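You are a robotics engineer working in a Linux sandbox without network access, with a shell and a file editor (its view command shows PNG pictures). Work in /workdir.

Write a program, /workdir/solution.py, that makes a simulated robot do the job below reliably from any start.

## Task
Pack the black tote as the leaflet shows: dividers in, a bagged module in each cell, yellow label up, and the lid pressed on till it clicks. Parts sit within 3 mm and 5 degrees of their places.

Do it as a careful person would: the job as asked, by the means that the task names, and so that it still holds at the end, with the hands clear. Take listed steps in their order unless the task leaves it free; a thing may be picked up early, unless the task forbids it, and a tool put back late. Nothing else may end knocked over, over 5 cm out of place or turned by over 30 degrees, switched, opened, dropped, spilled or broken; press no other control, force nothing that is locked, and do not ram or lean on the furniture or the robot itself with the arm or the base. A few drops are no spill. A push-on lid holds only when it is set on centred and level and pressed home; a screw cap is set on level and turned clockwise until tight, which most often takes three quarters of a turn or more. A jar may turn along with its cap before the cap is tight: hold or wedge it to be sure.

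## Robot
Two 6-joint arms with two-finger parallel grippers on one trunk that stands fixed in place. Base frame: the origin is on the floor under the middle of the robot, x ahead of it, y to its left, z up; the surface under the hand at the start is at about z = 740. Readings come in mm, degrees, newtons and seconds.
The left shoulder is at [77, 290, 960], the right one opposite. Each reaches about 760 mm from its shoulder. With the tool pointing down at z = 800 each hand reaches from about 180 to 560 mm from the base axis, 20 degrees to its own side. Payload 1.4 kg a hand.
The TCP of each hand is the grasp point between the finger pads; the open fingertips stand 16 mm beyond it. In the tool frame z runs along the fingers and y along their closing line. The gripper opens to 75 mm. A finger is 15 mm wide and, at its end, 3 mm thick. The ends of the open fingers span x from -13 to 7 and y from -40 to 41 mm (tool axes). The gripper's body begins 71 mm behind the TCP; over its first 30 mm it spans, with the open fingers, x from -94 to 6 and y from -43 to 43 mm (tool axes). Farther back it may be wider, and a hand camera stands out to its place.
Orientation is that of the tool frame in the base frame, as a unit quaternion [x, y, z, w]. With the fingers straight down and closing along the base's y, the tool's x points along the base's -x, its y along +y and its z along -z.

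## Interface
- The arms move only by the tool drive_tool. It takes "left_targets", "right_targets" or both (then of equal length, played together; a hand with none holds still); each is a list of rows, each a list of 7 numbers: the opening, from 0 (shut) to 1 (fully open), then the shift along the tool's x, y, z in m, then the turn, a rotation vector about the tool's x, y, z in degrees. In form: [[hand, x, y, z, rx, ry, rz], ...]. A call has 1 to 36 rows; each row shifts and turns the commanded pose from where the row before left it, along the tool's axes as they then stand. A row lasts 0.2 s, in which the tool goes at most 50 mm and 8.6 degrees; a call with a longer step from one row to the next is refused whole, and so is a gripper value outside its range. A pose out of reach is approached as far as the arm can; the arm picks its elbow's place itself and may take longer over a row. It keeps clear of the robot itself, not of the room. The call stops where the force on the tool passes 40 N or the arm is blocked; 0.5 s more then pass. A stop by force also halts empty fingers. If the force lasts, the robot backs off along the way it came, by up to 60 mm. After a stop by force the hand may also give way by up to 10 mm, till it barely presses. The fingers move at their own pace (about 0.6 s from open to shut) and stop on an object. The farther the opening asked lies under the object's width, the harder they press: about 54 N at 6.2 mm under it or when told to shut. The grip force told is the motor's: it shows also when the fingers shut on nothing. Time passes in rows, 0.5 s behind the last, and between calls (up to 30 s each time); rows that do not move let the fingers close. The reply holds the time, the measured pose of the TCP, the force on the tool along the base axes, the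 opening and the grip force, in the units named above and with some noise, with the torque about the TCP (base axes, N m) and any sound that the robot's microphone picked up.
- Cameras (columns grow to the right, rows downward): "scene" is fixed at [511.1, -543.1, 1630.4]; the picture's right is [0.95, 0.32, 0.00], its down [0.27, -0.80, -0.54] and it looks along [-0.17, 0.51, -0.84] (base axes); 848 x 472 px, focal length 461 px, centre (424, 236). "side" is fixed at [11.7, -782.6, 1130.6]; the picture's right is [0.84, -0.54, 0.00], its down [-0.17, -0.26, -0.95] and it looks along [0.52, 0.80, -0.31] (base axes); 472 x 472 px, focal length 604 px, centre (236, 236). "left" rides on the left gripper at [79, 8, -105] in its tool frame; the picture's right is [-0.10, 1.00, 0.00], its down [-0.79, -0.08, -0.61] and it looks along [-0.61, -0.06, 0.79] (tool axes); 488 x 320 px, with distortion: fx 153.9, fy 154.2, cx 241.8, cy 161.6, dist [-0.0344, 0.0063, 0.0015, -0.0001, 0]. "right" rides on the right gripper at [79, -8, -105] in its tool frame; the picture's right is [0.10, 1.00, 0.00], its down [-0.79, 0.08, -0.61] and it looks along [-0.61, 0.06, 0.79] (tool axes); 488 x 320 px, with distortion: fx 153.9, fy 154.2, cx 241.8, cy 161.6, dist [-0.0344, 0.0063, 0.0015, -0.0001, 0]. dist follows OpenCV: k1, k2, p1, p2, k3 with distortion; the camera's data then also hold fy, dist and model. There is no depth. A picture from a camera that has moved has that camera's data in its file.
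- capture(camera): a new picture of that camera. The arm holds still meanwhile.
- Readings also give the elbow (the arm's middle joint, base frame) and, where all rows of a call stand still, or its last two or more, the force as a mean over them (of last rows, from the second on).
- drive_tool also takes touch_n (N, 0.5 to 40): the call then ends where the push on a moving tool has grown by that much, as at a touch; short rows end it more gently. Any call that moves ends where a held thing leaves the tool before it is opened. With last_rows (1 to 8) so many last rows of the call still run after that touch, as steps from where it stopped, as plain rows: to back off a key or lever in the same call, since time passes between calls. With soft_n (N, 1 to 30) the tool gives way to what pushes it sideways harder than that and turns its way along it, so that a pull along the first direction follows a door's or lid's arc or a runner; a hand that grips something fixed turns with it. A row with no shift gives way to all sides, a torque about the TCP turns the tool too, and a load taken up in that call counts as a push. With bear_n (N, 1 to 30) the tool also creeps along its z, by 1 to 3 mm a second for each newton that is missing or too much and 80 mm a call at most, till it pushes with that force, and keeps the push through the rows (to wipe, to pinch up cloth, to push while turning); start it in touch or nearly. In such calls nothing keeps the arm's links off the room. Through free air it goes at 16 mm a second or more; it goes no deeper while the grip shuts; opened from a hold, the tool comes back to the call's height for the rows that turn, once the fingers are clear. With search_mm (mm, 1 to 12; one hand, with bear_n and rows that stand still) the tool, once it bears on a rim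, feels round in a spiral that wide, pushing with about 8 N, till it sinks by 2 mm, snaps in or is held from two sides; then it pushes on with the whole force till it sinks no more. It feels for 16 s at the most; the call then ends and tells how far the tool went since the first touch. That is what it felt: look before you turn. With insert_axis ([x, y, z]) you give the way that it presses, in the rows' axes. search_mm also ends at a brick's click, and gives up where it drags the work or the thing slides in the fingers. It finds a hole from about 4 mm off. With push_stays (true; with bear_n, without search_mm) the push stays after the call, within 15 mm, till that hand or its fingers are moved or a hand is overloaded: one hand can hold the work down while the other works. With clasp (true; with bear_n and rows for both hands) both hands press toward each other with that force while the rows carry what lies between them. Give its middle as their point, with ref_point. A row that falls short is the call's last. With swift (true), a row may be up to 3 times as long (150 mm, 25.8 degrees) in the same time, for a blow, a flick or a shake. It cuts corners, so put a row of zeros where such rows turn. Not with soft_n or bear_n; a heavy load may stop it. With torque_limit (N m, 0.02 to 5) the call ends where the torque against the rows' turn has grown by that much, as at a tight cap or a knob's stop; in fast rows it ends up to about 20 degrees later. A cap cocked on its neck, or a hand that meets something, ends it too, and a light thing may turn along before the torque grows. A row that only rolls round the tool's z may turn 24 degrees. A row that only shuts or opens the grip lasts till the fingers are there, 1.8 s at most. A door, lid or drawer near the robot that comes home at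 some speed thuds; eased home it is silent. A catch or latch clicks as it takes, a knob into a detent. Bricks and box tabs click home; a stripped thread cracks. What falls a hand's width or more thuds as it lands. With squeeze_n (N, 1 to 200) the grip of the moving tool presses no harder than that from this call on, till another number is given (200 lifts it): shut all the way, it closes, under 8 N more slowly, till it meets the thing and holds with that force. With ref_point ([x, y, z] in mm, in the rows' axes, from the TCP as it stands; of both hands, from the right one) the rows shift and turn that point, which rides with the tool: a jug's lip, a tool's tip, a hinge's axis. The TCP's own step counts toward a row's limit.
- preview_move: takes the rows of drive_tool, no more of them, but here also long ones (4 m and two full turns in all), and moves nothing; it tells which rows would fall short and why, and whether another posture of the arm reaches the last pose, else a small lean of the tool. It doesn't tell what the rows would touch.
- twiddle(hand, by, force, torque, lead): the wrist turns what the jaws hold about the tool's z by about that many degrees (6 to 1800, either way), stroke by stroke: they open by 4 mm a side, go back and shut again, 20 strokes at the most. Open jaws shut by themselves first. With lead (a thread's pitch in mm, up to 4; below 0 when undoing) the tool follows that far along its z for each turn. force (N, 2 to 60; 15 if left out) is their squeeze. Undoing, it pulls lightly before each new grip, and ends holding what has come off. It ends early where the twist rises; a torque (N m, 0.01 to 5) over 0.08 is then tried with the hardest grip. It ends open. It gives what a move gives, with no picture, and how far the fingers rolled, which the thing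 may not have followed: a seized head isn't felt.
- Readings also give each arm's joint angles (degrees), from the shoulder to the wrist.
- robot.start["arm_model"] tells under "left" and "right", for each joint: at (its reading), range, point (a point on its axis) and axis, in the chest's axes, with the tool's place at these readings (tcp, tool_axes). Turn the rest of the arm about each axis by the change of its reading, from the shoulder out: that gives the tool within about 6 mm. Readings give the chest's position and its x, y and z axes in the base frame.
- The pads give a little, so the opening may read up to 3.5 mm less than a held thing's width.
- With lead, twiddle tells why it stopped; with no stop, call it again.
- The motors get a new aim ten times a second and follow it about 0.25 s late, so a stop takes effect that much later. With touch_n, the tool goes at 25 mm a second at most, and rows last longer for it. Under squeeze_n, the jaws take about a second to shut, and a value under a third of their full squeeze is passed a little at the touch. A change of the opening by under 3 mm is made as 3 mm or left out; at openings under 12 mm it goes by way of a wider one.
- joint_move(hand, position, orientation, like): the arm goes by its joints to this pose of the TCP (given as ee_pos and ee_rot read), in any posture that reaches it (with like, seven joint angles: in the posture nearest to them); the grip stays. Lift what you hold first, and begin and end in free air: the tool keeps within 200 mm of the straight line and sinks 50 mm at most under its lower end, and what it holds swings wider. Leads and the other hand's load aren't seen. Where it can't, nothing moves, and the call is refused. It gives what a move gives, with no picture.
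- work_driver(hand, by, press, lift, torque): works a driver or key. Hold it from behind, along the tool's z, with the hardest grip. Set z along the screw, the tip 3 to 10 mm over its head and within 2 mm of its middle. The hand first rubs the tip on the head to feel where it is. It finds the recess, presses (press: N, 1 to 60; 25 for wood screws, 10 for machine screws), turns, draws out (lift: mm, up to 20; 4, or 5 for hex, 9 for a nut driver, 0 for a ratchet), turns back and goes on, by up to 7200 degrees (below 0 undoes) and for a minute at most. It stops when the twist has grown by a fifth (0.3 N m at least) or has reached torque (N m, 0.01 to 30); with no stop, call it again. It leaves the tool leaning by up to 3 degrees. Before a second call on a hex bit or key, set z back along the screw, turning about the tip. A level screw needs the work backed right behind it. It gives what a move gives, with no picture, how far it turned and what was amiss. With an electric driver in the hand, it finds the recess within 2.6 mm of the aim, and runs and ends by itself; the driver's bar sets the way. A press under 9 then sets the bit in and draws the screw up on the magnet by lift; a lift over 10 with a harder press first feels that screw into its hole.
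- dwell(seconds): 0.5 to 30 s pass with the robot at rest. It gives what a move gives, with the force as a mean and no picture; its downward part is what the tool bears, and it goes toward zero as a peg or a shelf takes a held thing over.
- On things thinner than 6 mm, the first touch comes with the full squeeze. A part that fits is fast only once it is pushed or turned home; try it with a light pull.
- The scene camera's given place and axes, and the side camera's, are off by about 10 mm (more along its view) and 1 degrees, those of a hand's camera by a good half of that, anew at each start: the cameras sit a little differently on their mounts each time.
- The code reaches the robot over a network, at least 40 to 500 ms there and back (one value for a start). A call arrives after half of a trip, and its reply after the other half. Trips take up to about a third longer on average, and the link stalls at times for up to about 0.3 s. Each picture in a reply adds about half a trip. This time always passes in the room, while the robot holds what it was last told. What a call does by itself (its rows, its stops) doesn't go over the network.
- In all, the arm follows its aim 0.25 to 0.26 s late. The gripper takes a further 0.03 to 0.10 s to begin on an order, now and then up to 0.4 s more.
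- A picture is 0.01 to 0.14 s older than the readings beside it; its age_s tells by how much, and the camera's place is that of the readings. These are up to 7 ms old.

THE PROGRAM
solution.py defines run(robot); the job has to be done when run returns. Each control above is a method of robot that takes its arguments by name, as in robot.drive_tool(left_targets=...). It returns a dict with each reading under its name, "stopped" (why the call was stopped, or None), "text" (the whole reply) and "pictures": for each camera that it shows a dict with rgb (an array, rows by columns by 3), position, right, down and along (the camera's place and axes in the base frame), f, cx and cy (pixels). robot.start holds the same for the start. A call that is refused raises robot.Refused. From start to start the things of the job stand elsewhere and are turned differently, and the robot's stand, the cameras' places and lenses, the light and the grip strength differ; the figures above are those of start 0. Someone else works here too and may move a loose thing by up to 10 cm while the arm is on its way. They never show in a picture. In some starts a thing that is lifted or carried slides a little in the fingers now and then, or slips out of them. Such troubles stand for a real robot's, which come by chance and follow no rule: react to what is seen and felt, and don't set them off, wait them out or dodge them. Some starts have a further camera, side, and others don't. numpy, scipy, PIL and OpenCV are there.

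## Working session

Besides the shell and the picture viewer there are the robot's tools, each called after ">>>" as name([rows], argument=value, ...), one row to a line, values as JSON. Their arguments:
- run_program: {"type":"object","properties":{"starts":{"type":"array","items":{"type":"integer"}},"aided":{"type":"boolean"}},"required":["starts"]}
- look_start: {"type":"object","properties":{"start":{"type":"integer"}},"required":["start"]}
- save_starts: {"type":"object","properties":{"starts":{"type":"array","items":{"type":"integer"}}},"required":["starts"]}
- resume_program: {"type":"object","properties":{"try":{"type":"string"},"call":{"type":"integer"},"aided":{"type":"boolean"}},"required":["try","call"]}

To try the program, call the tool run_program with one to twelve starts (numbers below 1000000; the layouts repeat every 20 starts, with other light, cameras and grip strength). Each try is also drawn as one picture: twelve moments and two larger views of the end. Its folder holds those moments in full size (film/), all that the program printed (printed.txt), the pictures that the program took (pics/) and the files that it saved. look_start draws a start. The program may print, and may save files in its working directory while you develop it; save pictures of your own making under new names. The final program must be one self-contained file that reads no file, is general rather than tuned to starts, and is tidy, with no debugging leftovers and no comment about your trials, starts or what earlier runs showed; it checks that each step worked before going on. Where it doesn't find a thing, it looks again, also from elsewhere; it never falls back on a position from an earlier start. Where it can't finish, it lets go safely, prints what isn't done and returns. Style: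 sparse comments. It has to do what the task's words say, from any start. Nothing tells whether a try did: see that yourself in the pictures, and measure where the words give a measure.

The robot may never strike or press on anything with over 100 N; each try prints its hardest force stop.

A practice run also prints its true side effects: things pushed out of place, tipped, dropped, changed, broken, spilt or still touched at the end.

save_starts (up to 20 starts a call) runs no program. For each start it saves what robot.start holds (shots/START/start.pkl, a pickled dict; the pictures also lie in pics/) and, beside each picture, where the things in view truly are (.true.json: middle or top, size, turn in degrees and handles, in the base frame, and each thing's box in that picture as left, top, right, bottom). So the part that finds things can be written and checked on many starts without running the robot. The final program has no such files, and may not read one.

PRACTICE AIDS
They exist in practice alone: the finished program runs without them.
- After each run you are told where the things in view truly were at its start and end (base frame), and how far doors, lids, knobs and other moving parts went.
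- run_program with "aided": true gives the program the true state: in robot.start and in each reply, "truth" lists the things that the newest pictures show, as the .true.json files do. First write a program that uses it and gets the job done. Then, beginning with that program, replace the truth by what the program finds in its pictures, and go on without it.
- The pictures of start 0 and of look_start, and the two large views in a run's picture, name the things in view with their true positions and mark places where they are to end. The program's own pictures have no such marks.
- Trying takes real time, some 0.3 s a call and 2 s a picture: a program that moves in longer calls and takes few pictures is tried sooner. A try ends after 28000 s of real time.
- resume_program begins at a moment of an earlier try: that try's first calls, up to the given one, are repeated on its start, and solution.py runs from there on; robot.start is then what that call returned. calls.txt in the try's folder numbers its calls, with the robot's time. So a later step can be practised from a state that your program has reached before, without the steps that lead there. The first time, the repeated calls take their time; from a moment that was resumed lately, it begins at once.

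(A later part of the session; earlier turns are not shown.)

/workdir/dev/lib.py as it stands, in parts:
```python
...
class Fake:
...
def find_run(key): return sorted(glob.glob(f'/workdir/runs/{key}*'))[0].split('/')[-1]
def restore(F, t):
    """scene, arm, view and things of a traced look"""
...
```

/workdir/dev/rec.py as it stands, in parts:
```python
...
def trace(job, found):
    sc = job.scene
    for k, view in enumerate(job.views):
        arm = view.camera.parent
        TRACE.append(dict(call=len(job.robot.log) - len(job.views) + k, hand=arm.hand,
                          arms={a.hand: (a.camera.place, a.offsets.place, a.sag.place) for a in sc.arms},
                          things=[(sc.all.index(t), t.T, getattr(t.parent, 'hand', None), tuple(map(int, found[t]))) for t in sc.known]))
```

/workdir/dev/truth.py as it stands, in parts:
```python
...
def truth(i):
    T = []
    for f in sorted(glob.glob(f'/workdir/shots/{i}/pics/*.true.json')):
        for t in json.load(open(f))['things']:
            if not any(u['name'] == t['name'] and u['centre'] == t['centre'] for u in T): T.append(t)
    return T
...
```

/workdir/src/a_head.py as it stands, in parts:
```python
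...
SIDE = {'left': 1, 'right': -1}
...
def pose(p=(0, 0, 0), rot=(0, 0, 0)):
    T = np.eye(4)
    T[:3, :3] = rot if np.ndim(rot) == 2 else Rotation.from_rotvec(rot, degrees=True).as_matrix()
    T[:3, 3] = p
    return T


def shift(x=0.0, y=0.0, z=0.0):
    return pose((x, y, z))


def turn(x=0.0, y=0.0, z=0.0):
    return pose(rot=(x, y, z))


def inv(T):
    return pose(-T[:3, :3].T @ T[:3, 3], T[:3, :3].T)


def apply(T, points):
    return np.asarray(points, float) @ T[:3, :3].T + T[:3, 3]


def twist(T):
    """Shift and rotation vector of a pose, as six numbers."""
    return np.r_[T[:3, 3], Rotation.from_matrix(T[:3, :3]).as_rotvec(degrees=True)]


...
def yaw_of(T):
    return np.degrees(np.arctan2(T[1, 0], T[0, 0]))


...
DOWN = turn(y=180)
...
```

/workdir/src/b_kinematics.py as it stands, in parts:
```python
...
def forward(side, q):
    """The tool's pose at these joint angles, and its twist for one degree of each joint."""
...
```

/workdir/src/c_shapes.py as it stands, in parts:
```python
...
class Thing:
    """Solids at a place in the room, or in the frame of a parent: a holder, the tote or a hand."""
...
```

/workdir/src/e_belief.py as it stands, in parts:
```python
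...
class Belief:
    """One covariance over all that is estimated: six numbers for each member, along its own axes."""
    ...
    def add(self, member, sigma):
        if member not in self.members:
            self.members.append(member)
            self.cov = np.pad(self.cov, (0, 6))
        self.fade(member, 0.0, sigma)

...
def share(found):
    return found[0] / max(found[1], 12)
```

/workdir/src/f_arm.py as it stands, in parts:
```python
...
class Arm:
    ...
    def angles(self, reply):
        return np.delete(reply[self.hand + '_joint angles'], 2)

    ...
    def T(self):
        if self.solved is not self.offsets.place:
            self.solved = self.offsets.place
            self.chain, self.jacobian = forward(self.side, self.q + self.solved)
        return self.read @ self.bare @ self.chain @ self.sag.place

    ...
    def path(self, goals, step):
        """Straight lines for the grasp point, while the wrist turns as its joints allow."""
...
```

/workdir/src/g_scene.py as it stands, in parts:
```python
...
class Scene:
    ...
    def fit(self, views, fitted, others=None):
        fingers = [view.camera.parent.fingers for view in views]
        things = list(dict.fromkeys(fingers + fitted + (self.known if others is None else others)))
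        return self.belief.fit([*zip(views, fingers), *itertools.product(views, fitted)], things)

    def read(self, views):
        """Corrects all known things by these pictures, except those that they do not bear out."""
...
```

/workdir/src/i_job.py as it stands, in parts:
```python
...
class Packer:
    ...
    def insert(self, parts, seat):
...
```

View /workdir/tmp/a.png

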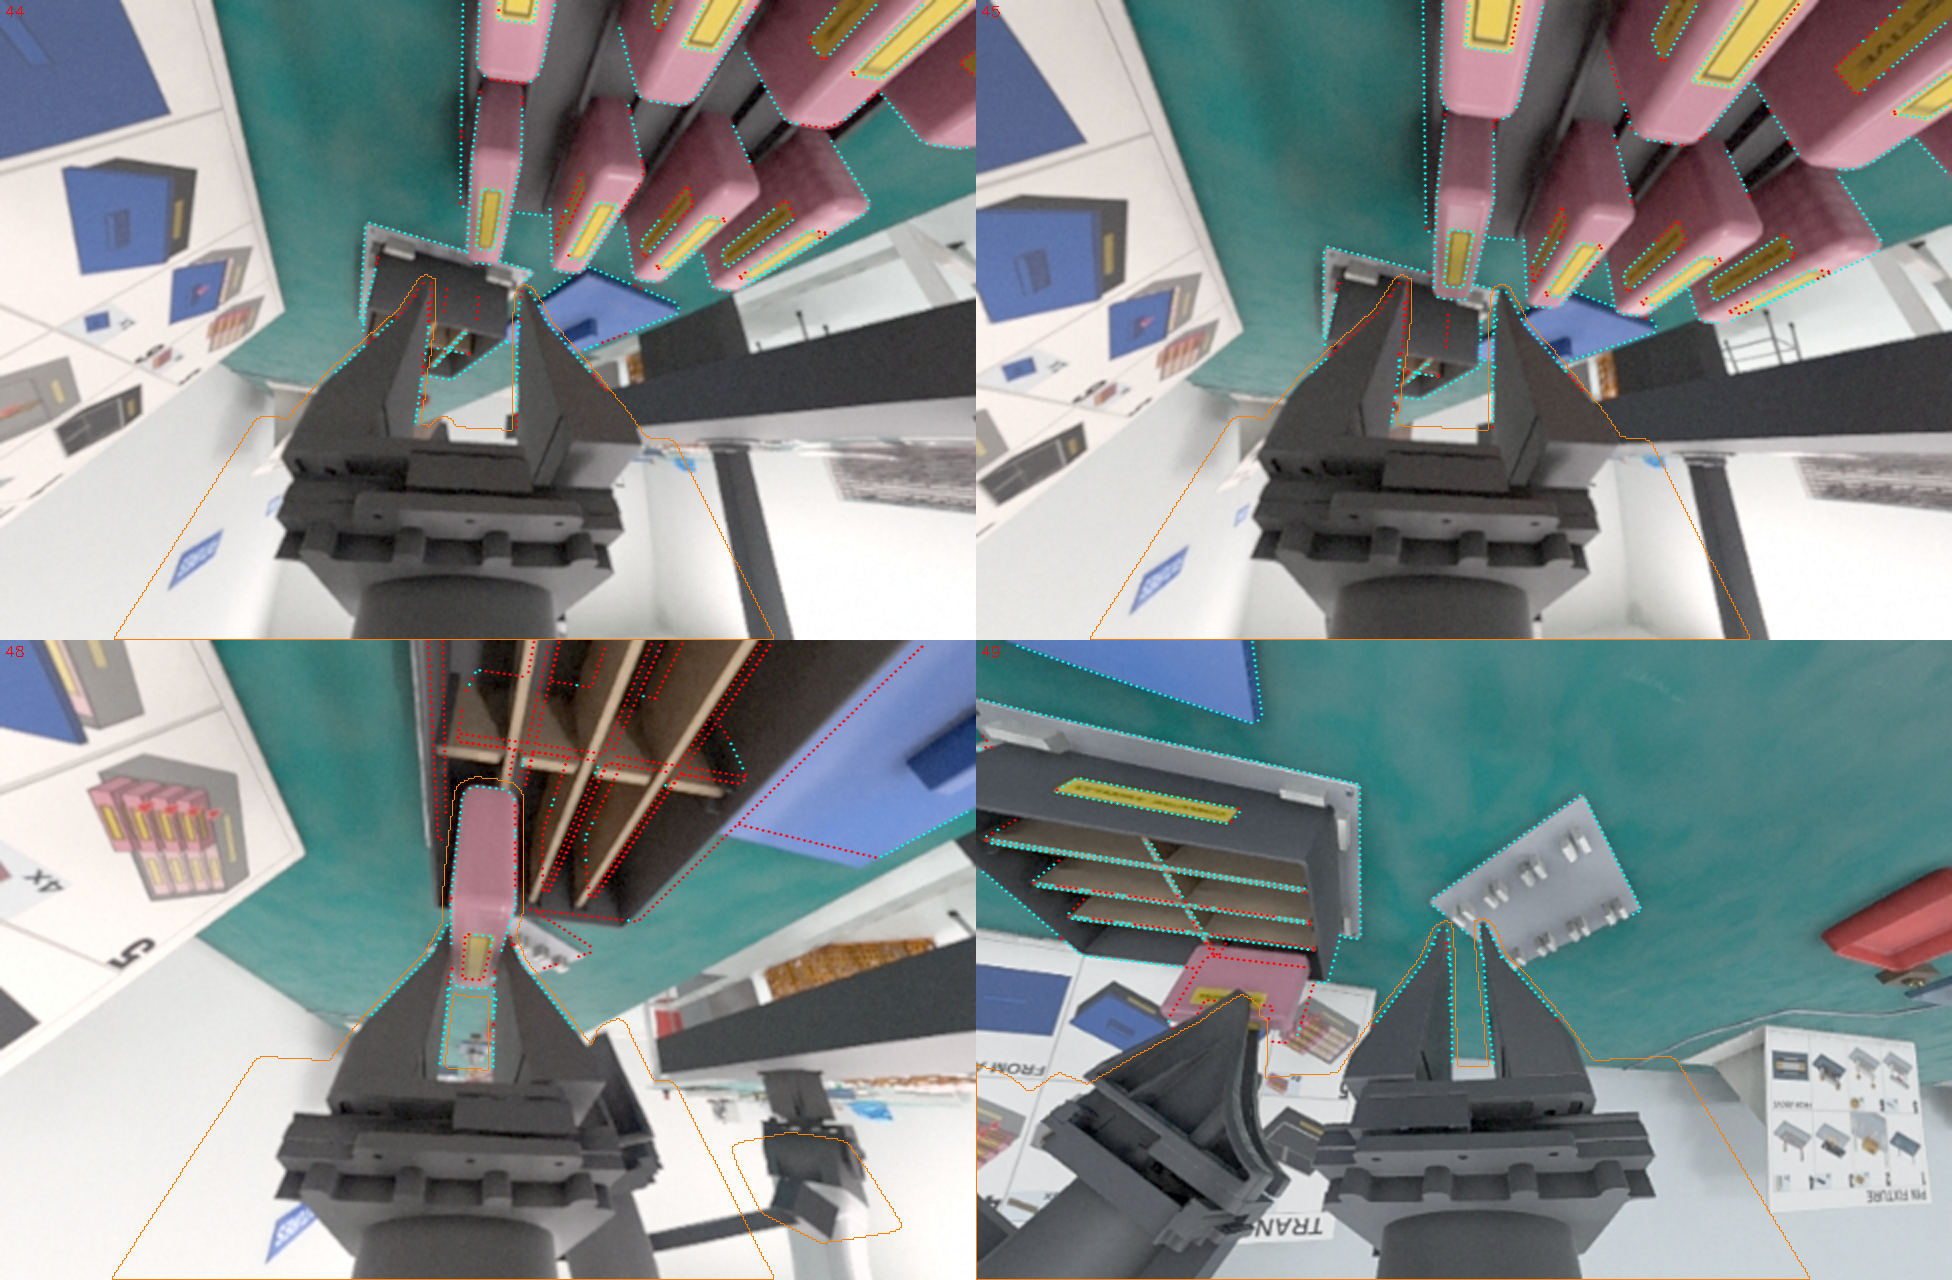

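```bash
cd /workdir && cat > dev/campose.py <<'E'
"""campose.py runs...: true camera poses of all traced views (aided runs) -> tmp/cam_<run>.pkl"""
import sys; sys.path.insert(0, '/workdir/dev')
from replay import *
for key in sys.argv[1:]:
    run = find_run(key); F = Fake(run); TR = pickle.load(open(f'/workdir/runs/{run}/trace.pkl', 'rb'))
    tr0 = truth(int(run.split('start')[1]) % 20); get = lambda n: [x for x in tr0 if n in x['name']][0]
    out = []
    for i, t in enumerate(TR):
        sc, arm, v = restore(F, t)
        if sc.nest not in sc.known: continue
        Gs = {}
        for th, n, sym in ((sc.nest, 'black tote', 180), (sc.lid, 'lid', 180), (sc.card_holder, 'divider holder', 180), (sc.bag_holder, 'bag holder', 90)):
            if th not in sc.known or th.parent is not None: continue
            x = get(n); dy = (x['yaw'] - yaw_of(th.T) + sym / 2) % sym - sym / 2
            G = shift(*x['centre'][:2], 740) @ turn(z=yaw_of(th.T) + dy) @ inv(th.T)
            if np.linalg.norm((G @ th.T - th.T)[:3, 3]) < 30: Gs[th] = G
        if not Gs: continue
        near = lambda T: min(Gs, key=lambda b: np.linalg.norm((b.T - T)[:2, 3]))
        cam = Gs[near(arm.T)] @ v.T
        for th, G in [(th, Gs[near(th.T)]) for th in sc.known if th.parent is None]: th.place = G @ th.place
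        if sc.tote.T[1, 0] < 0: sc.tote.place = sc.tote.place @ turn(z=180)
        static = [th for th in sc.known if th.parent is None]
        others = sc.known + [arm.fingers]
        b = Belief(); free = Thing(parent=Thing(), place=cam); v.camera = free
        for th in sc.known:
            if th.parent is not None: th.place, th.parent = cam @ inv(arm.camera.T) @ th.T, None
        v.hidden[True] = v.hidden[False]
        others = [o for o in others if o is not arm.fingers]
        b.add(free, [5, 5, 5, 1, 1, 1])
        for th in static: b.add(th, [.05, .05, 0, 0, 0, .02] if th is sc.nest else [.4, .4, 0, 0, 0, .3] if th in Gs or th is sc.tote else [1, 1, .2, .5, .2, .6])
        f = b.fit([(v, th) for th in static], others); n = sum(f.values())
        last = [r for c, r in F.L[:t['call']] if 'left_ee_pos' in r]
        qs = [arm.angles(r) for r in last]
        out.append(dict(i=i, hand=arm.hand, cam=free.place, cov=b.cov[:6, :6], n=n, read=arm.read, mount=arm.mount, qs=np.array(qs), held=arm.held and arm.held.name, force=arm.force))
    pickle.dump(out, open(f'/workdir/tmp/cam_{run}.pkl', 'wb'))
    print(run, len(out), np.percentile([share(o['n']) for o in out], [5, 25, 50]))
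E
(python3 dev/campose.py 010 011_start0 011_start3 & python3 dev/campose.py 011_start11 011_start16; wait)
```

```text
011_start11 76 [0.59 0.74 0.8 ]
011_start16 127 [0.67 0.78 0.84]
010_start7 83 [0.75 0.79 0.85]
011_start0 53 [0.74 0.8  0.86]
011_start3 127 [0.7  0.78 0.83]
```

```bash
cd /workdir && cat > dev/armfit.py <<'E'
import sys; sys.path.insert(0, '/workdir/dev')
from replay import *
from scipy.optimize import least_squares
def chain(side, q):
    points = np.array([[60, 0, 960], [80, 0, 960], [80, 0, 1224], [325, 0, 1284], [325, 0, 1210], [325, 0, 1210.0]]); points[:, 1] = 300 * side
    axes = np.array([[0, 0, -side], [0, 1, 0], [0, 1, 0], [0, 1, 0], [side, 0, 0], [0, 0, side]], float); C = np.eye(4)
    for j, angle in enumerate(q - np.array([0, 0, 90, 90, 90, 0])):
        step = shift(*points[j]) @ turn(*axes[j] * angle) @ shift(*-points[j]); points[j], axes[j] = apply(C, points[j]), C[:3, :3] @ axes[j]; C = C @ step
    return points, axes, C @ shift(281, 300 * side, 1043.7) @ DOWN
def torque(side, q):
    p, a, T = chain(side, q)
    masses = [(2, (p[1] + p[2]) / 2, 1.0), (3, (p[2] + p[3]) / 2, 0.9), (4, p[3], 0.4), (6, apply(T, [-40, 0, -100]), 0.9)]
    return np.array([sum(m * 9.81e-3 * np.cross(c - p[j], [0, 0, -1]) @ a[j] for k, c, m in masses if j < k) for j in range(6)])
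def play(qs, w):
    s = np.zeros(6)
    for d in np.diff(qs, axis=0): s = np.clip(s + d / w, -1, 1)
    return s
def fit(D, side, terms, w=0.5):
    sizes = dict(off=(6, 3), mount=(6, 0), grav=(6, 1), play=(6, .5), base=(6, 0), gain=(6, 2), ecc=(12, 1))
    sig = np.concatenate([dict(mount=[6, 6, 8, 1, 1, 1], base=[5, 5, 5, .5, .5, .5]).get(t, [sizes[t][1]] * sizes[t][0]) for t in terms])
    X = [(d, d['qs'][-1], torque(side, d['qs'][-1]), play(d['qs'], w), inv(forward(side, d['qs'][-1])[0])) for d in D]
    def res(x, raw=False):
        P, k = {}, 0
        for t in terms: P[t] = x[k:k + sizes[t][0]]; k += sizes[t][0]
        g = lambda t: P.get(t, np.zeros(sizes[t][0])); R = []
        for d, q, tau, s, bare in X:
            dq = g('off') + g('grav') * tau + g('play') * s + g('gain') * (q - [30, 40, 70, 70, 90, 0]) / 100 + g('ecc')[:6] * np.sin(np.radians(q)) + g('ecc')[6:] * np.cos(np.radians(q))
            B = shift(0, 0, 960) @ pose(g('base')[:3], g('base')[3:]) @ shift(0, 0, -960)
            cam = B @ d['read'] @ bare @ forward(side, q + dq)[0] @ d['mount'] @ pose(g('mount')[:3], g('mount')[3:])
            e = twist(inv(cam) @ d['cam'])
            R.append(e if raw else np.linalg.solve(np.linalg.cholesky(d['cov'] + np.diag([.5, .5, .5, .1, .1, .1]) ** 2), e))
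        return (np.array(R), P) if raw else np.r_[np.concatenate(R), x / sig]
    x = least_squares(res, np.zeros(len(sig)), loss='soft_l1', max_nfev=8).x
    return res(x, True)
if __name__ == '__main__':
  for key in sys.argv[1:]:
    run = find_run(key); A = pickle.load(open(f'/workdir/tmp/cam_{run}.pkl', 'rb'))
    for h, side in SIDE.items():
        D, seen = [], set()
        for d in A:
            k = tuple(d['qs'][-1].round())
            if d['hand'] == h and share(d['n']) > 0.65 and d['n'][0] > 150 and k not in seen: D.append(d); seen.add(k)
        print(run, h, len(D))
        for terms in (['mount'], ['mount', 'off'], ['mount', 'off', 'grav'], ['mount', 'off', 'play'], ['mount', 'off', 'gain'], ['mount', 'off', 'base'], ['mount', 'off', 'grav', 'play']):
            R, P = fit(D, side, terms)
            print('  %-22s rms %s' % ('+'.join(terms), np.sqrt((R ** 2).mean(0))), *[P[t] for t in terms[1:][-2:]])
E
(python3 dev/armfit.py 011_start0 011_start11 > tmp/g0.txt & python3 dev/armfit.py 011_start3 011_start16 > tmp/g1.txt; wait); cat tmp/g0.txt tmp/g1.txt
```

```text
011_start0 left 27
  mount                  rms [5.87 6.27 5.48 1.95 1.61 1.8 ]
  mount+off              rms [3.52 3.04 1.55 0.41 0.24 0.26] [-1.26  2.45 -3.44  4.12 -0.9   1.85]
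  mount+off+grav         rms [3.49 2.13 1.57 0.38 0.33 0.37] [-1.32  2.37 -1.84  4.07 -1.04  2.04] [ 0.   -0.04 -0.34  1.49  0.64 -0.  ]
  mount+off+play         rms [3.74 1.91 1.47 0.36 0.46 0.27] [-1.33  1.72 -2.78  3.97 -0.93  2.25] [-0.07 -0.06 -0.04 -0.05 -0.16 -0.05]
  mount+off+gain         rms [3.29 1.79 1.02 0.35 0.29 0.37] [-1.26  1.67 -2.53  3.7  -0.94  2.33] [-0.97 -1.18 -0.72 -1.44 -0.64  0.13]
  mount+off+base         rms [1.27 1.52 0.64 0.32 0.19 0.18] [-1.79  1.34 -0.24  3.   -0.97  2.78] [ 2.27  5.86 -1.22 -0.16 -0.99 -1.54]
  mount+off+grav+play    rms [4.05 1.72 1.96 0.48 0.46 0.46] [ 0.    0.08 -0.3   1.29  0.17 -0.  ] [-0.07  0.   -0.06 -0.1  -0.09  0.11]
011_start0 right 9
  mount                  rms [3.3  3.36 4.19 1.2  1.13 2.28]
  mount+off              rms [4.14 1.09 3.21 0.48 0.34 0.3 ] [-0.43  1.49 -2.04  3.08  0.59 -3.24]
  mount+off+grav         rms [4.96 5.19 3.65 1.1  0.66 0.93] [-0.13  0.18 -0.18  0.7   0.97 -2.62] [-0.    0.01  0.12  0.49 -0.06  0.  ]
  mount+off+play         rms [4.4  3.8  1.97 0.84 0.18 0.83] [-0.19  0.76 -0.42  1.56  0.78 -3.19] [-0.13 -0.29 -0.2   0.38  0.78 -0.21]
  mount+off+gain         rms [4.17 1.35 1.86 0.58 0.68 0.44] [-0.59  1.2  -1.41  2.25  0.23 -3.26] [-1.09 -1.61 -1.14 -0.12  0.82 -0.7 ]
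  mount+off+base         rms [3.16 0.84 1.4  0.15 0.35 0.13] [-1.7   1.19 -0.06  2.11  0.33 -3.07] [ 0.91 -0.92  0.01 -0.43 -0.66  1.76]
  mount+off+grav+play    rms [5.36 5.09 2.75 0.84 0.26 0.58] [0.   0.02 0.05 0.46 0.   0.  ] [-0.22 -0.21 -0.08  0.15  0.49 -0.29]
011_start11 left 30
  mount                  rms [1.17 1.12 0.74 0.11 0.24 0.23]
  mount+off              rms [1.43 1.06 0.68 0.14 0.22 0.22] [-0.04  0.23  0.37 -0.64 -0.09  0.11]
  mount+off+grav         rms [0.72 0.96 0.62 0.18 0.16 0.2 ] [ 0.01 -1.17 -0.1  -0.58  0.02  0.76] [-0.    0.09  0.2  -0.    0.2  -0.02]
  mount+off+play         rms [1.17 0.88 0.73 0.14 0.17 0.22] [-0.01  0.07  0.62 -0.76 -0.11  0.21] [-0.09  0.01 -0.12 -0.05  0.02 -0.13]
  mount+off+gain         rms [1.16 0.87 0.73 0.14 0.14 0.23] [ 0.04  0.11  0.95 -1.2   0.    1.44] [-0.33  0.12 -0.3   0.38  0.4  -0.25]
  mount+off+base         rms [1.31 1.09 0.81 0.16 0.19 0.17] [ 0.22  0.9   0.38 -0.94 -0.19  1.49] [-0.01  0.4  -0.76 -0.06 -0.6   0.2 ]
  mount+off+grav+play    rms [0.77 0.84 0.59 0.14 0.12 0.19] [ 0.    0.07  0.22  0.01  0.66 -0.03] [-0.08 -0.01 -0.02 -0.    0.05 -0.12]
011_start11 right 17
  mount                  rms [0.78 4.09 5.   0.74 1.08 1.76]
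  mount+off              rms [1.09 0.88 5.57 0.38 0.19 0.19] [ 0.35 -1.35  2.   -3.16  0.35 -1.51]
  mount+off+grav         rms [2.54 4.73 5.45 1.02 0.33 0.91] [ 0.22 -0.11  0.03 -1.04 -0.2  -1.49] [-0.    0.   -0.07 -0.13  0.19  0.  ]
  mount+off+play         rms [2.09 2.99 5.68 0.79 0.23 0.36] [ 0.22 -0.72  0.8  -2.2  -0.04 -1.73] [-0.02  0.   -0.03 -0.02 -0.01  0.13]
  mount+off+gain         rms [0.75 2.02 2.73 0.47 0.13 0.17] [ 0.42 -1.69  1.96 -2.47 -0.26 -1.84] [-0.28  2.37  0.14 -0.19 -1.18  0.44]
  mount+off+base         rms [0.76 2.52 5.36 0.68 0.19 0.14] [ 0.82 -0.08  0.03 -1.96  0.19 -2.02] [-0.31 -0.16 -0.23  0.54 -0.28 -0.94]
  mount+off+grav+play    rms [1.95 3.2  5.41 0.68 0.21 0.82] [-0.    0.05  0.21 -0.22  0.43  0.  ] [-0.16 -0.05  0.1   0.09 -0.15 -0.29]
011_start3 left 36
  mount                  rms [1.01 1.53 1.19 0.48 0.23 0.23]
  mount+off              rms [1.09 1.9  1.19 0.41 0.24 0.28] [-0.09  0.42 -0.22 -0.1   0.1  -2.48]
  mount+off+grav         rms [1.35 2.03 0.9  0.39 0.28 0.36] [-0.14 -0.44 -0.13 -0.26  0.03 -2.42] [0.   0.07 0.05 0.04 0.02 0.  ]
  mount+off+play         rms [0.98 1.69 1.17 0.41 0.2  0.22] [-0.04  0.34 -0.08 -0.19  0.12 -2.53] [-0.13 -0.07 -0.14 -0.11 -0.07  0.03]
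  mount+off+gain         rms [1.52 2.   0.97 0.4  0.25 0.45] [-0.1   0.21  0.06 -0.21  0.03 -2.33] [-0.43  0.49 -0.16 -0.08 -0.03 -0.08]
  mount+off+base         rms [1.28 1.35 1.1  0.3  0.25 0.22] [-0.16  0.73  0.21 -0.58 -0.43 -2.34] [ 0.11  0.32 -0.13  0.28 -0.67 -0.06]
  mount+off+grav+play    rms [1.33 2.21 0.87 0.43 0.25 0.41] [-0.    0.07  0.02  0.05  0.02  0.  ] [-0.14 -0.05 -0.04 -0.03 -0.11 -0.07]
011_start3 right 55
  mount                  rms [2.41 5.49 2.82 1.19 0.8  0.6 ]
  mount+off              rms [1.87 2.84 2.71 0.51 0.32 0.22] [-0.68  1.08 -0.64  0.52 -0.97  1.29]
  mount+off+grav         rms [2.05 4.21 5.21 0.7  0.36 0.54] [-0.32  0.11  0.01 -0.06 -0.72  1.28] [ 0.    0.08 -0.04 -0.02 -0.05  0.  ]
  mount+off+play         rms [1.81 1.57 1.09 0.31 0.28 0.2 ] [-0.91  0.74 -0.59  0.78 -1.21  1.13] [-0.23  0.03 -0.04  0.05  0.03 -0.02]
  mount+off+gain         rms [1.73 3.31 2.39 0.63 0.4  0.24] [-0.67  0.94 -0.18  0.29 -0.9   1.33] [-0.9  -0.86 -0.66  0.43  0.52  0.16]
  mount+off+base         rms [1.57 2.87 2.34 0.45 0.28 0.18] [-0.74  1.67 -0.19  0.4  -1.12  1.53] [ 0.54 -1.51 -0.89  0.16 -0.97  0.33]
  mount+off+grav+play    rms [2.25 4.42 5.15 0.97 0.79 1.64] [ 0.    0.1  -0.08 -0.02 -0.02  0.  ] [-0.08  0.03  0.04  0.02  0.07  0.13]
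011_start16 left 50
  mount                  rms [2.14 5.9  3.21 1.87 0.53 0.91]
  mount+off              rms [1.78 2.28 2.45 0.34 0.17 0.26] [ 1.11 -0.63  1.61 -2.86  1.54 -1.53]
  mount+off+grav         rms [1.85 2.17 2.05 0.34 0.18 0.28] [ 0.99 -1.78  0.36 -1.72  1.35 -1.49] [ 0.    0.12  0.11 -0.87  0.43  0.01]
  mount+off+play         rms [1.89 2.21 2.42 0.33 0.18 0.26] [ 1.09 -0.72  1.24 -2.39  1.54 -1.57] [-0.03  0.07 -0.07 -0.05 -0.    0.02]
  mount+off+gain         rms [3.08 2.72 2.07 0.42 0.25 0.41] [ 0.98 -0.16 -0.11 -1.17  1.41 -0.96] [ 0.17  0.64 -0.05  0.19 -0.28 -0.06]
  mount+off+base         rms [1.12 0.85 0.59 0.14 0.13 0.1 ] [ 2.54  1.04 -0.11 -2.41  1.41 -3.52] [-1.4  -2.35 -0.18 -0.06 -1.18  2.04]
  mount+off+grav+play    rms [1.95 2.19 2.06 0.33 0.18 0.28] [-0.    0.13  0.1  -0.86  0.55  0.01] [-0.03  0.    0.04  0.02 -0.01  0.03]
011_start16 right 43
  mount                  rms [1.44 2.88 4.73 1.01 1.21 1.42]
  mount+off              rms [1.6  2.54 1.5  0.55 0.3  0.22] [ 0.24 -0.32  2.41 -3.83 -1.4  -1.31]
  mount+off+grav         rms [3.87 3.14 2.79 0.34 0.6  0.72] [ 0.61  0.39  0.19 -2.31 -0.89 -1.56] [ 0.    0.04  0.07 -0.41  0.07  0.  ]
  mount+off+play         rms [2.2  2.95 1.48 0.5  0.41 0.51] [ 0.3   0.29  1.47 -3.04 -1.4  -1.38] [-0.2   0.02  0.04  0.03  0.04 -0.07]
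  mount+off+gain         rms [2.25 2.43 1.78 0.33 0.38 0.26] [ 0.34 -0.05  1.84 -3.36 -1.28 -1.41] [-0.68  0.87  0.11  0.49 -0.3   0.15]
  mount+off+base         rms [1.32 1.51 1.43 0.28 0.22 0.46] [ 1.    1.92  1.37 -3.66 -1.75 -2.2 ] [-0.48  0.36 -0.73  0.22 -1.92 -0.95]
  mount+off+grav+play    rms [5.13 3.62 2.85 0.28 0.7  0.57] [ 0.    0.04 -0.   -0.35  0.04  0.  ] [-0.26  0.04 -0.06  0.02 -0.21  0.07]
```

```bash
cd /workdir && python3 - <<'E'
s=open('dev/armfit.py').read()
s=s.replace("""    x = least_squares(res, np.zeros(len(sig)), loss='soft_l1', max_nfev=8).x
""","""    x = np.zeros(len(sig)); r0 = res(x); J = np.stack([(res(x + 0.01 * e) - r0) * 100 for e in np.eye(len(x))], 1); W = np.ones(len(r0))
    for it in range(8):
        r = res(x)
        if it > 2: W[:-len(x)] = np.repeat(1 / np.sqrt(1 + (r[:-len(x)].reshape(-1, 6) ** 2).mean(1) / 4), 6)
        x = x - np.linalg.lstsq(J * W[:, None], r * W, rcond=None)[0]
""").replace("['mount'], ['mount', 'off'], ","['mount', 'off'], ").replace("['mount', 'off', 'base'], ['mount', 'off', 'grav', 'play']","['mount', 'off', 'base'], ['mount', 'off', 'ecc'], ['mount', 'off', 'grav', 'play']")
s=s.replace("np.sqrt((R ** 2).mean(0))","np.percentile(abs(R), 80, axis=0)")
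open('dev/armfit.py','w').write(s)
E
(python3 dev/armfit.py 011_start0 011_start11 > tmp/g0.txt & python3 dev/armfit.py 011_start3 011_start16 > tmp/g1.txt; wait); cat tmp/g0.txt tmp/g1.txt
```

```text
011_start0 left 27
  mount+off              rms [2.47 3.78 2.   0.44 0.31 0.26] [-1.25  2.47 -3.46  4.14 -0.83  1.81]
  mount+off+grav         rms [2.74 3.29 1.53 0.48 0.28 0.34] [-1.23  3.72 -4.89  4.02 -0.86  1.84] [ 0.   -0.11  0.29  0.37  0.19 -0.04]
  mount+off+play         rms [2.09 3.   1.63 0.39 0.28 0.22] [-1.19  2.58 -3.52  4.08 -0.82  1.83] [-0.13 -0.04 -0.03 -0.08 -0.04 -0.01]
  mount+off+gain         rms [4.03 2.18 1.28 0.52 0.43 0.27] [-1.19  2.94 -3.66  3.85 -0.84  1.92] [-1.4  -1.84 -0.96 -1.91 -0.25  0.02]
  mount+off+base         rms [1.21 1.42 1.01 0.27 0.24 0.25] [-0.4   1.11 -0.13  3.01 -0.95  2.99] [ 9.64  6.   -6.49 -0.16 -0.97 -0.44]
  mount+off+ecc          rms [3.69 2.17 1.3  0.47 0.39 0.27] [-0.72  3.43 -3.    1.12 -0.15  1.97] [-0.91 -1.08 -0.68  2.01 -0.69  0.06  0.01  0.27  0.18  2.19  0.22 -0.13]
  mount+off+grav+play    rms [2.64 3.48 1.44 0.44 0.3  0.3 ] [-0.   -0.12  0.28  0.25  0.12 -0.  ] [-0.13 -0.01 -0.08 -0.1  -0.08 -0.03]
011_start0 right 9
  mount+off              rms [2.02 1.53 2.16 0.32 0.44 0.23] [-0.46  1.48 -6.6   7.81  0.66 -5.11]
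  mount+off+grav         rms [1.7  1.24 2.71 0.51 0.5  0.18] [-0.3   2.58 -7.07  5.79  0.71 -4.93] [-0.   -0.08  0.48  0.18  0.3   0.01]
  mount+off+play         rms [2.01 1.49 2.97 0.35 0.13 0.25] [-0.23  1.75 -4.64  5.47  0.63 -5.  ] [-0.2  -0.16 -0.04  0.17  0.44 -0.13]
  mount+off+gain         rms [2.17 1.69 2.05 0.44 0.36 0.21] [-0.39  1.82 -3.97  4.69  0.58 -4.84] [-1.83 -2.51 -1.83 -1.12 -0.61 -0.52]
  mount+off+base         rms [0.72 0.94 1.28 0.15 0.31 0.18] [ 0.25  2.13 -1.73  3.71 -0.14 -3.77] [ 7.59 -6.03 -6.22 -0.29 -1.8   0.53]
  mount+off+ecc          rms [1.46 1.56 1.49 0.39 0.25 0.32] [-0.45  2.93 -1.42  3.23  1.06 -4.31] [-1.23 -1.73 -2.31 -0.28 -0.27 -0.29  0.75  0.23  0.22  0.99 -0.35 -0.82]
  mount+off+grav+play    rms [1.56 1.58 2.47 0.39 0.21 0.27] [-0.   -0.07  0.61 -1.6   0.27  0.01] [-0.2  -0.1  -0.05  0.31  0.57 -0.12]
011_start11 left 30
  mount+off              rms [1.93 1.47 0.77 0.21 0.29 0.22] [-0.07  0.2   0.25 -0.48 -0.11  0.57]
  mount+off+grav         rms [0.89 1.43 0.59 0.19 0.16 0.23] [-0.13 -1.07 -0.19 -0.62 -0.19  0.5 ] [-0.    0.08  0.23  0.05  0.79 -0.03]
  mount+off+play         rms [1.46 1.4  0.72 0.15 0.23 0.26] [-0.01  0.06  0.57 -0.72 -0.11  0.58] [-0.1   0.01 -0.14 -0.06  0.   -0.11]
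  mount+off+gain         rms [0.73 1.64 0.58 0.22 0.15 0.23] [-0.13 -0.46  0.48 -0.24 -0.22  0.46] [-0.03  0.83 -0.33 -0.85 -0.89 -0.17]
  mount+off+base         rms [0.78 1.31 0.77 0.24 0.16 0.23] [-0.01  0.54  0.23 -0.59 -0.56  0.58] [-1.17  1.29 -3.31  0.2  -0.72  0.09]
  mount+off+ecc          rms [0.73 1.55 0.58 0.22 0.14 0.23] [ 0.4  -0.41  0.46 -0.43 -0.33  0.64] [-0.22  0.34 -0.02 -0.05  0.11 -0.09 -0.5  -0.35  0.2   0.55  0.57 -0.27]
  mount+off+grav+play    rms [0.89 1.3  0.66 0.19 0.11 0.24] [ 0.    0.08  0.22  0.08  0.81 -0.04] [-0.08 -0.01 -0.03 -0.02  0.02 -0.12]
011_start11 right 17
  mount+off              rms [2.03 1.33 1.21 0.17 0.18 0.32] [ 1.11 -0.32  3.47 -5.62  0.75 -1.76]
  mount+off+grav         rms [1.27 0.68 1.7  0.17 0.18 0.27] [ 0.92 -3.16  4.3  -3.6   0.24 -2.04] [-0.    0.21 -0.41  0.08  0.56  0.09]
  mount+off+play         rms [1.9  1.13 1.2  0.16 0.18 0.3 ] [ 1.13 -0.31  3.64 -5.8   0.69 -1.83] [-0.07  0.   -0.04  0.01  0.08  0.14]
  mount+off+gain         rms [1.05 0.64 1.64 0.22 0.17 0.26] [ 1.09 -1.21  2.86 -3.58  0.15 -2.01] [-1.27  1.59 -0.18  0.81 -3.08  0.62]
  mount+off+base         rms [0.92 0.55 0.83 0.16 0.17 0.15] [ 0.44  0.28  0.42 -3.39 -0.01 -2.76] [-8.89  2.06  1.41 -0.58 -0.35 -0.45]
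  mount+off+ecc          rms [1.02 0.66 1.59 0.2  0.17 0.21] [ 0.89 -2.38  2.36 -2.74  0.44 -2.06] [-0.36  1.46  0.14 -0.22 -0.31  0.39  0.43  0.32  0.11 -0.61  1.72  0.09]
  mount+off+grav+play    rms [1.29 0.72 1.52 0.17 0.23 0.27] [-0.    0.21 -0.41  0.14  0.57  0.08] [-0.01 -0.02  0.01  0.02  0.13  0.12]
011_start3 left 36
  mount+off              rms [1.24 2.26 0.89 0.45 0.21 0.45] [-0.01  0.69  0.06 -0.59  0.2  -2.41]
  mount+off+grav         rms [1.31 2.21 0.97 0.43 0.33 0.19] [-0.08 -0.38 -0.58 -0.76  0.08 -2.49] [-0.    0.07  0.27 -0.2  -0.3   0.04]
  mount+off+play         rms [1.34 2.26 1.1  0.44 0.26 0.3 ] [ 0.06  0.65  0.16 -0.65  0.21 -2.44] [-0.17 -0.06 -0.11 -0.07 -0.1   0.05]
  mount+off+gain         rms [1.07 2.09 1.11 0.4  0.18 0.21] [ 0.09  0.36  0.36 -0.71  0.11 -2.43] [-1.15  0.73 -0.02  0.11  0.04 -0.04]
  mount+off+base         rms [1.16 0.99 1.03 0.15 0.31 0.19] [-0.09  1.68  0.   -0.66 -0.53 -2.44] [-1.72 -0.22 -3.9   0.06 -1.6   0.1 ]
  mount+off+ecc          rms [0.88 2.16 1.22 0.4  0.17 0.2 ] [ 0.21 -0.19  0.7  -1.37  0.62 -2.34] [-0.65  0.64 -0.35  0.58 -0.52 -0.03  0.24  0.24 -0.03  0.22 -0.02 -0.14]
  mount+off+grav+play    rms [1.11 2.24 0.89 0.41 0.23 0.18] [-0.    0.07  0.17 -0.22 -0.74  0.01] [-0.15 -0.03 -0.03 -0.03 -0.13  0.01]
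011_start3 right 55
  mount+off              rms [2.57 1.13 1.41 0.33 0.27 0.21] [-1.19  0.34 -1.09  1.62 -1.37  1.71]
  mount+off+grav         rms [2.02 1.45 1.17 0.41 0.22 0.26] [-1.19 -0.58 -1.91  1.98 -1.33  1.67] [ 0.    0.07  0.16  1.32  1.48 -0.05]
  mount+off+play         rms [2.31 1.28 1.32 0.39 0.26 0.21] [-1.05  0.31 -1.09  1.63 -1.37  1.78] [-0.2   0.03 -0.08  0.02  0.01 -0.09]
  mount+off+gain         rms [2.04 1.69 1.31 0.4  0.23 0.28] [-1.2  -0.07 -0.62  1.41 -1.37  1.7 ] [-0.58 -0.68 -1.42 -2.06  0.02 -0.01]
  mount+off+base         rms [1.07 1.11 0.97 0.22 0.21 0.16] [-0.43  1.38 -0.52  1.08 -1.77  2.41] [ 2.86 -5.39 -8.18  0.06 -1.24  0.07]
  mount+off+ecc          rms [1.52 1.76 1.43 0.4  0.26 0.22] [ 0.59 -0.33 -0.43  1.94 -1.72  1.73] [-0.86 -0.38 -0.37 -1.06  0.35 -0.06 -1.59  0.62  1.12  0.86  0.42 -0.22]
  mount+off+grav+play    rms [1.78 1.69 1.3  0.42 0.24 0.27] [ 0.    0.07  0.18  1.21  1.33 -0.03] [-0.19  0.01 -0.02 -0.   -0.02 -0.14]
011_start16 left 50
  mount+off              rms [2.61 3.53 3.36 0.34 0.25 0.33] [ 1.13 -0.46  1.21 -2.54  1.57 -1.5 ]
  mount+off+grav         rms [1.14 2.2  2.38 0.26 0.23 0.29] [ 1.18 -2.96  2.04 -2.38  1.46 -1.54] [ 0.    0.19 -0.04 -0.61  1.6   0.08]
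  mount+off+play         rms [2.29 3.03 3.55 0.34 0.21 0.32] [ 1.16 -0.5   1.56 -2.88  1.59 -1.48] [-0.05  0.06 -0.08 -0.04 -0.03 -0.01]
  mount+off+gain         rms [1.31 1.81 2.01 0.32 0.26 0.22] [ 1.1  -1.42  1.22 -1.49  1.37 -1.59] [ 0.6   2.85  0.5   0.01 -3.04  0.16]
  mount+off+base         rms [0.76 0.84 0.69 0.18 0.14 0.12] [ 0.83  1.11 -0.37 -2.19  1.43 -2.17] [-9.52 -2.35 -3.12 -0.01 -1.07  0.44]
  mount+off+ecc          rms [1.33 1.42 1.56 0.28 0.31 0.25] [-0.24 -1.36  1.22 -1.35  0.24 -1.36] [ 0.97  1.3   0.19 -0.2   1.17  0.22  1.12 -1.04 -0.3  -0.2   2.25 -0.28]
  mount+off+grav+play    rms [1.19 2.19 2.38 0.25 0.22 0.27] [-0.    0.19 -0.03 -0.64  1.77  0.07] [ 0.    0.    0.   -0.01  0.04  0.02]
011_start16 right 43
  mount+off              rms [1.86 3.58 2.1  0.38 0.46 0.33] [ 0.26 -0.29  2.37 -3.81 -1.21 -2.73]
  mount+off+grav         rms [1.37 2.17 1.94 0.35 0.25 0.22] [ 0.23 -1.81  1.09 -3.32 -1.26 -2.81] [ 0.    0.11  0.32 -0.43  1.49  0.05]
  mount+off+play         rms [1.98 2.48 1.76 0.39 0.36 0.27] [ 0.34 -0.21  2.66 -4.18 -1.31 -2.71] [-0.13 -0.02 -0.01  0.08  0.13 -0.02]
  mount+off+gain         rms [1.45 1.82 2.19 0.27 0.3  0.3 ] [ 0.35 -0.51  3.4  -4.47 -1.26 -2.77] [-0.57  0.09 -0.67  1.55 -1.44  0.  ]
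  mount+off+base         rms [1.   0.94 1.13 0.2  0.16 0.12] [-0.35  1.27  0.23 -2.53 -2.02 -3.58] [-8.13  2.6  -1.63 -0.24 -1.43 -0.4 ]
  mount+off+ecc          rms [1.6  1.78 2.4  0.28 0.25 0.21] [ 0.71 -0.91  3.86 -3.6  -1.56 -2.51] [-0.64  0.06 -0.42 -0.83  0.29 -0.03  0.01  0.53  0.66 -1.23  0.97 -0.57]
  mount+off+grav+play    rms [1.4  2.1  1.85 0.34 0.26 0.23] [ 0.    0.1   0.4  -0.47  1.87  0.03] [-0.15  0.01  0.02  0.04  0.07 -0.08]
```

```bash
cd /workdir && cat > tmp/f.py <<'E'
import sys; sys.path.insert(0,'dev')
from armfit import *
for key in sys.argv[1:]:
    run = find_run(key); A = pickle.load(open(f'/workdir/tmp/cam_{run}.pkl', 'rb'))
    for h, side in SIDE.items():
        D, seen = [], set()
        for d in A:
            k = tuple(d['qs'][-1].round())
            if d['hand'] == h and share(d['n']) > 0.65 and d['n'][0] > 150 and k not in seen: D.append(d); seen.add(k)
        if len(D)<15: continue
        print(run, h, len(D))
        for terms,w in ((['mount', 'off', 'base','play'],.15),(['mount', 'off', 'base','play'],1), (['mount', 'off', 'base','grav', 'play'],.3)):
            R, P = fit(D, side, terms,w)
            print('  %s' % (np.percentile(abs(R),80,axis=0)), *[P[t] for t in terms[2:]])
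        print('   ',P['mount'],P['off'])
E
(python3 tmp/f.py 011_start0 011_start11 010 > tmp/g0.txt & python3 tmp/f.py 011_start3 011_start16 > tmp/g1.txt; wait); cat tmp/g0.txt tmp/g1.txt
```

```text
011_start0 left 27
  [1.02 0.8  1.   0.28 0.26 0.19] [ 9.62  5.7  -7.13 -0.13 -0.93 -0.44] [-0.1  -0.02 -0.04 -0.05 -0.01 -0.02]
  [1.25 1.06 0.98 0.25 0.27 0.16] [ 9.54  6.13 -6.76 -0.09 -0.84 -0.43] [-0.09 -0.02 -0.02 -0.03  0.    0.05]
  [1.22 1.11 0.87 0.22 0.29 0.17] [ 9.98  5.69 -6.05 -0.06 -0.77 -0.47] [-0.    0.04 -0.03  0.43  0.9   0.02] [-0.1  -0.02 -0.02 -0.02 -0.01  0.  ]
    [-0.85  4.05 -3.56 -0.13 -0.37 -0.64] [-0.45  0.21  0.24  2.96 -0.98  2.99]
011_start11 left 30
  [0.68 1.24 0.64 0.22 0.1  0.24] [-1.7   1.09 -4.8   0.24 -0.64  0.11] [-0.13 -0.02 -0.05 -0.04 -0.04 -0.08]
  [0.73 1.09 0.68 0.2  0.12 0.29] [-1.62  1.62 -4.02  0.23 -0.47  0.11] [-0.11 -0.02 -0.04 -0.04  0.04 -0.12]
  [0.72 1.24 0.6  0.24 0.11 0.22] [-0.82  1.12 -4.76  0.14 -0.47  0.07] [-0.    0.04  0.06 -0.04  0.94 -0.04] [-0.11 -0.03 -0.02 -0.03  0.01 -0.1 ]
    [-2.75  2.54  4.28 -0.37 -0.02  0.12] [-0.01 -0.22  0.14 -0.52 -0.47  0.55]
011_start11 right 17
  [0.69 0.49 0.42 0.15 0.16 0.11] [-9.53  2.96 -0.19 -0.68 -0.46 -0.47] [-0.13 -0.01 -0.01 -0.01  0.02  0.04]
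  [0.83 0.54 0.6  0.15 0.2  0.14] [-9.75  2.95  0.54 -0.67 -0.35 -0.48] [-0.1  -0.01 -0.01 -0.02  0.06  0.01]
  [0.75 0.56 0.49 0.17 0.15 0.12] [-9.74  3.96 -0.61 -0.69 -0.44 -0.47] [-0.    0.02  0.15  0.05 -0.61  0.06] [-0.11 -0.01  0.    0.    0.07  0.06]
    [-2.5  -0.89 -4.85  0.31  0.15 -0.12] [ 0.14 -0.09 -0.04 -3.36 -0.24 -3.06]
010_start7 left 29
  [0.7  0.7  0.85 0.14 0.12 0.15] [-1.57  1.42 -3.59 -0.08 -1.14  0.18] [-0.09 -0.03 -0.01 -0.01 -0.    0.01]
  [0.73 0.78 1.08 0.13 0.12 0.18] [-1.64  1.64 -4.01 -0.04 -1.02  0.19] [-0.09 -0.03 -0.01 -0.01  0.04 -0.02]
  [0.74 0.64 0.98 0.13 0.16 0.15] [-1.07  1.21 -3.78 -0.09 -1.04  0.14] [-0.    0.03  0.07  0.06  0.94 -0.01] [-0.08 -0.02 -0.   -0.01  0.02 -0.  ]
    [ -5.41   0.32 -10.08   0.27  -0.04   0.14] [ 0.36  0.85 -0.73 -0.01  0.56  1.66]
010_start7 right 26
  [0.92 0.82 0.59 0.18 0.14 0.16] [-5.91 -1.41 -2.16  0.02 -1.27 -0.33] [-0.11 -0.02 -0.01 -0.01 -0.06 -0.02]
  [0.87 0.65 0.59 0.17 0.16 0.18] [-6.36 -1.55 -2.57  0.02 -1.28 -0.39] [-0.13 -0.01  0.01  0.    0.05 -0.05]
  [1.   0.67 0.64 0.14 0.14 0.16] [-4.57 -1.58 -3.39  0.17 -1.18 -0.28] [-0.    0.07 -0.06 -0.    0.24  0.  ] [-0.08 -0.01  0.01 -0.02 -0.01 -0.01]
    [-2.84  2.36 -2.46  0.03  0.04  0.35] [ 0.41  0.21  0.44 -1.36 -0.13  0.79]
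011_start3 left 36
  [1.22 0.84 0.69 0.16 0.22 0.14] [-1.84 -0.7  -2.21  0.1  -1.54  0.11] [-0.11 -0.02 -0.03 -0.04 -0.04  0.04]
  [0.97 0.77 0.6  0.14 0.15 0.14] [-1.93 -0.3  -2.22  0.08 -1.48  0.11] [-0.14 -0.02 -0.02 -0.01 -0.01  0.08]
  [1.18 0.72 0.62 0.13 0.28 0.11] [-0.88 -1.01 -1.77  0.12 -1.38  0.05] [-0.    0.04 -0.02  0.47  0.73  0.01] [-0.12 -0.02 -0.02 -0.02 -0.01  0.04]
    [ 2.45 -0.34 -0.41 -0.04 -0.02  0.14] [-0.11  0.8   0.42 -0.67 -0.47 -2.46]
011_start3 right 55
  [0.97 0.94 0.72 0.21 0.19 0.13] [ 2.76 -5.21 -8.26  0.05 -1.17  0.05] [-0.12 -0.   -0.03 -0.01 -0.   -0.04]
  [1.02 1.04 0.8  0.22 0.21 0.14] [ 2.49 -5.59 -7.13  0.07 -1.07  0.04] [-0.14 -0.   -0.02 -0.01 -0.01 -0.09]
  [0.98 0.86 0.7  0.18 0.2  0.16] [ 3.33 -5.18 -6.72  0.09 -0.98  0.09] [ 0.    0.04  0.04  0.29  0.6  -0.03] [-0.11 -0.   -0.01 -0.02 -0.   -0.06]
    [-1.89  5.08  5.47 -0.37 -0.12  0.38] [-0.39  0.64 -0.55  1.14 -1.63  2.44]
011_start16 left 50
  [0.67 0.57 0.56 0.13 0.12 0.12] [-9.6  -2.38 -4.1   0.04 -0.99  0.45] [-0.11 -0.01 -0.02 -0.02 -0.04 -0.04]
  [0.8  0.77 0.64 0.15 0.14 0.11] [-9.74 -2.47 -4.94  0.01 -1.01  0.44] [-0.06 -0.01 -0.02 -0.01 -0.   -0.05]
  [0.67 0.6  0.56 0.12 0.16 0.13] [-9.24 -2.46 -4.5   0.02 -0.91  0.42] [ 0.    0.02  0.08 -0.16  0.21  0.03] [-0.08 -0.01 -0.01 -0.01  0.   -0.04]
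    [ 4.83  4.1  -1.82  0.59 -0.52 -0.46] [ 0.83  0.76 -0.56 -2.25  1.45 -2.15]
011_start16 right 43
  [0.94 0.74 0.78 0.19 0.17 0.11] [-8.07  2.43 -1.9  -0.27 -1.39 -0.39] [-0.11 -0.02  0.   -0.   -0.01 -0.04]
  [0.81 0.85 0.85 0.25 0.19 0.1 ] [-7.93  1.76 -2.14 -0.29 -1.31 -0.38] [-0.16  0.    0.01  0.    0.05 -0.07]
  [0.89 0.69 0.83 0.14 0.15 0.11] [-7.35  2.78 -0.59 -0.24 -1.29 -0.33] [ 0.    0.03  0.04  0.37  1.14 -0.03] [-0.11 -0.01  0.   -0.01 -0.   -0.05]
    [ 1.25 -4.82  6.89  0.27 -0.09 -0.65] [-0.31  0.65  0.4  -2.59 -1.95 -3.51]
```

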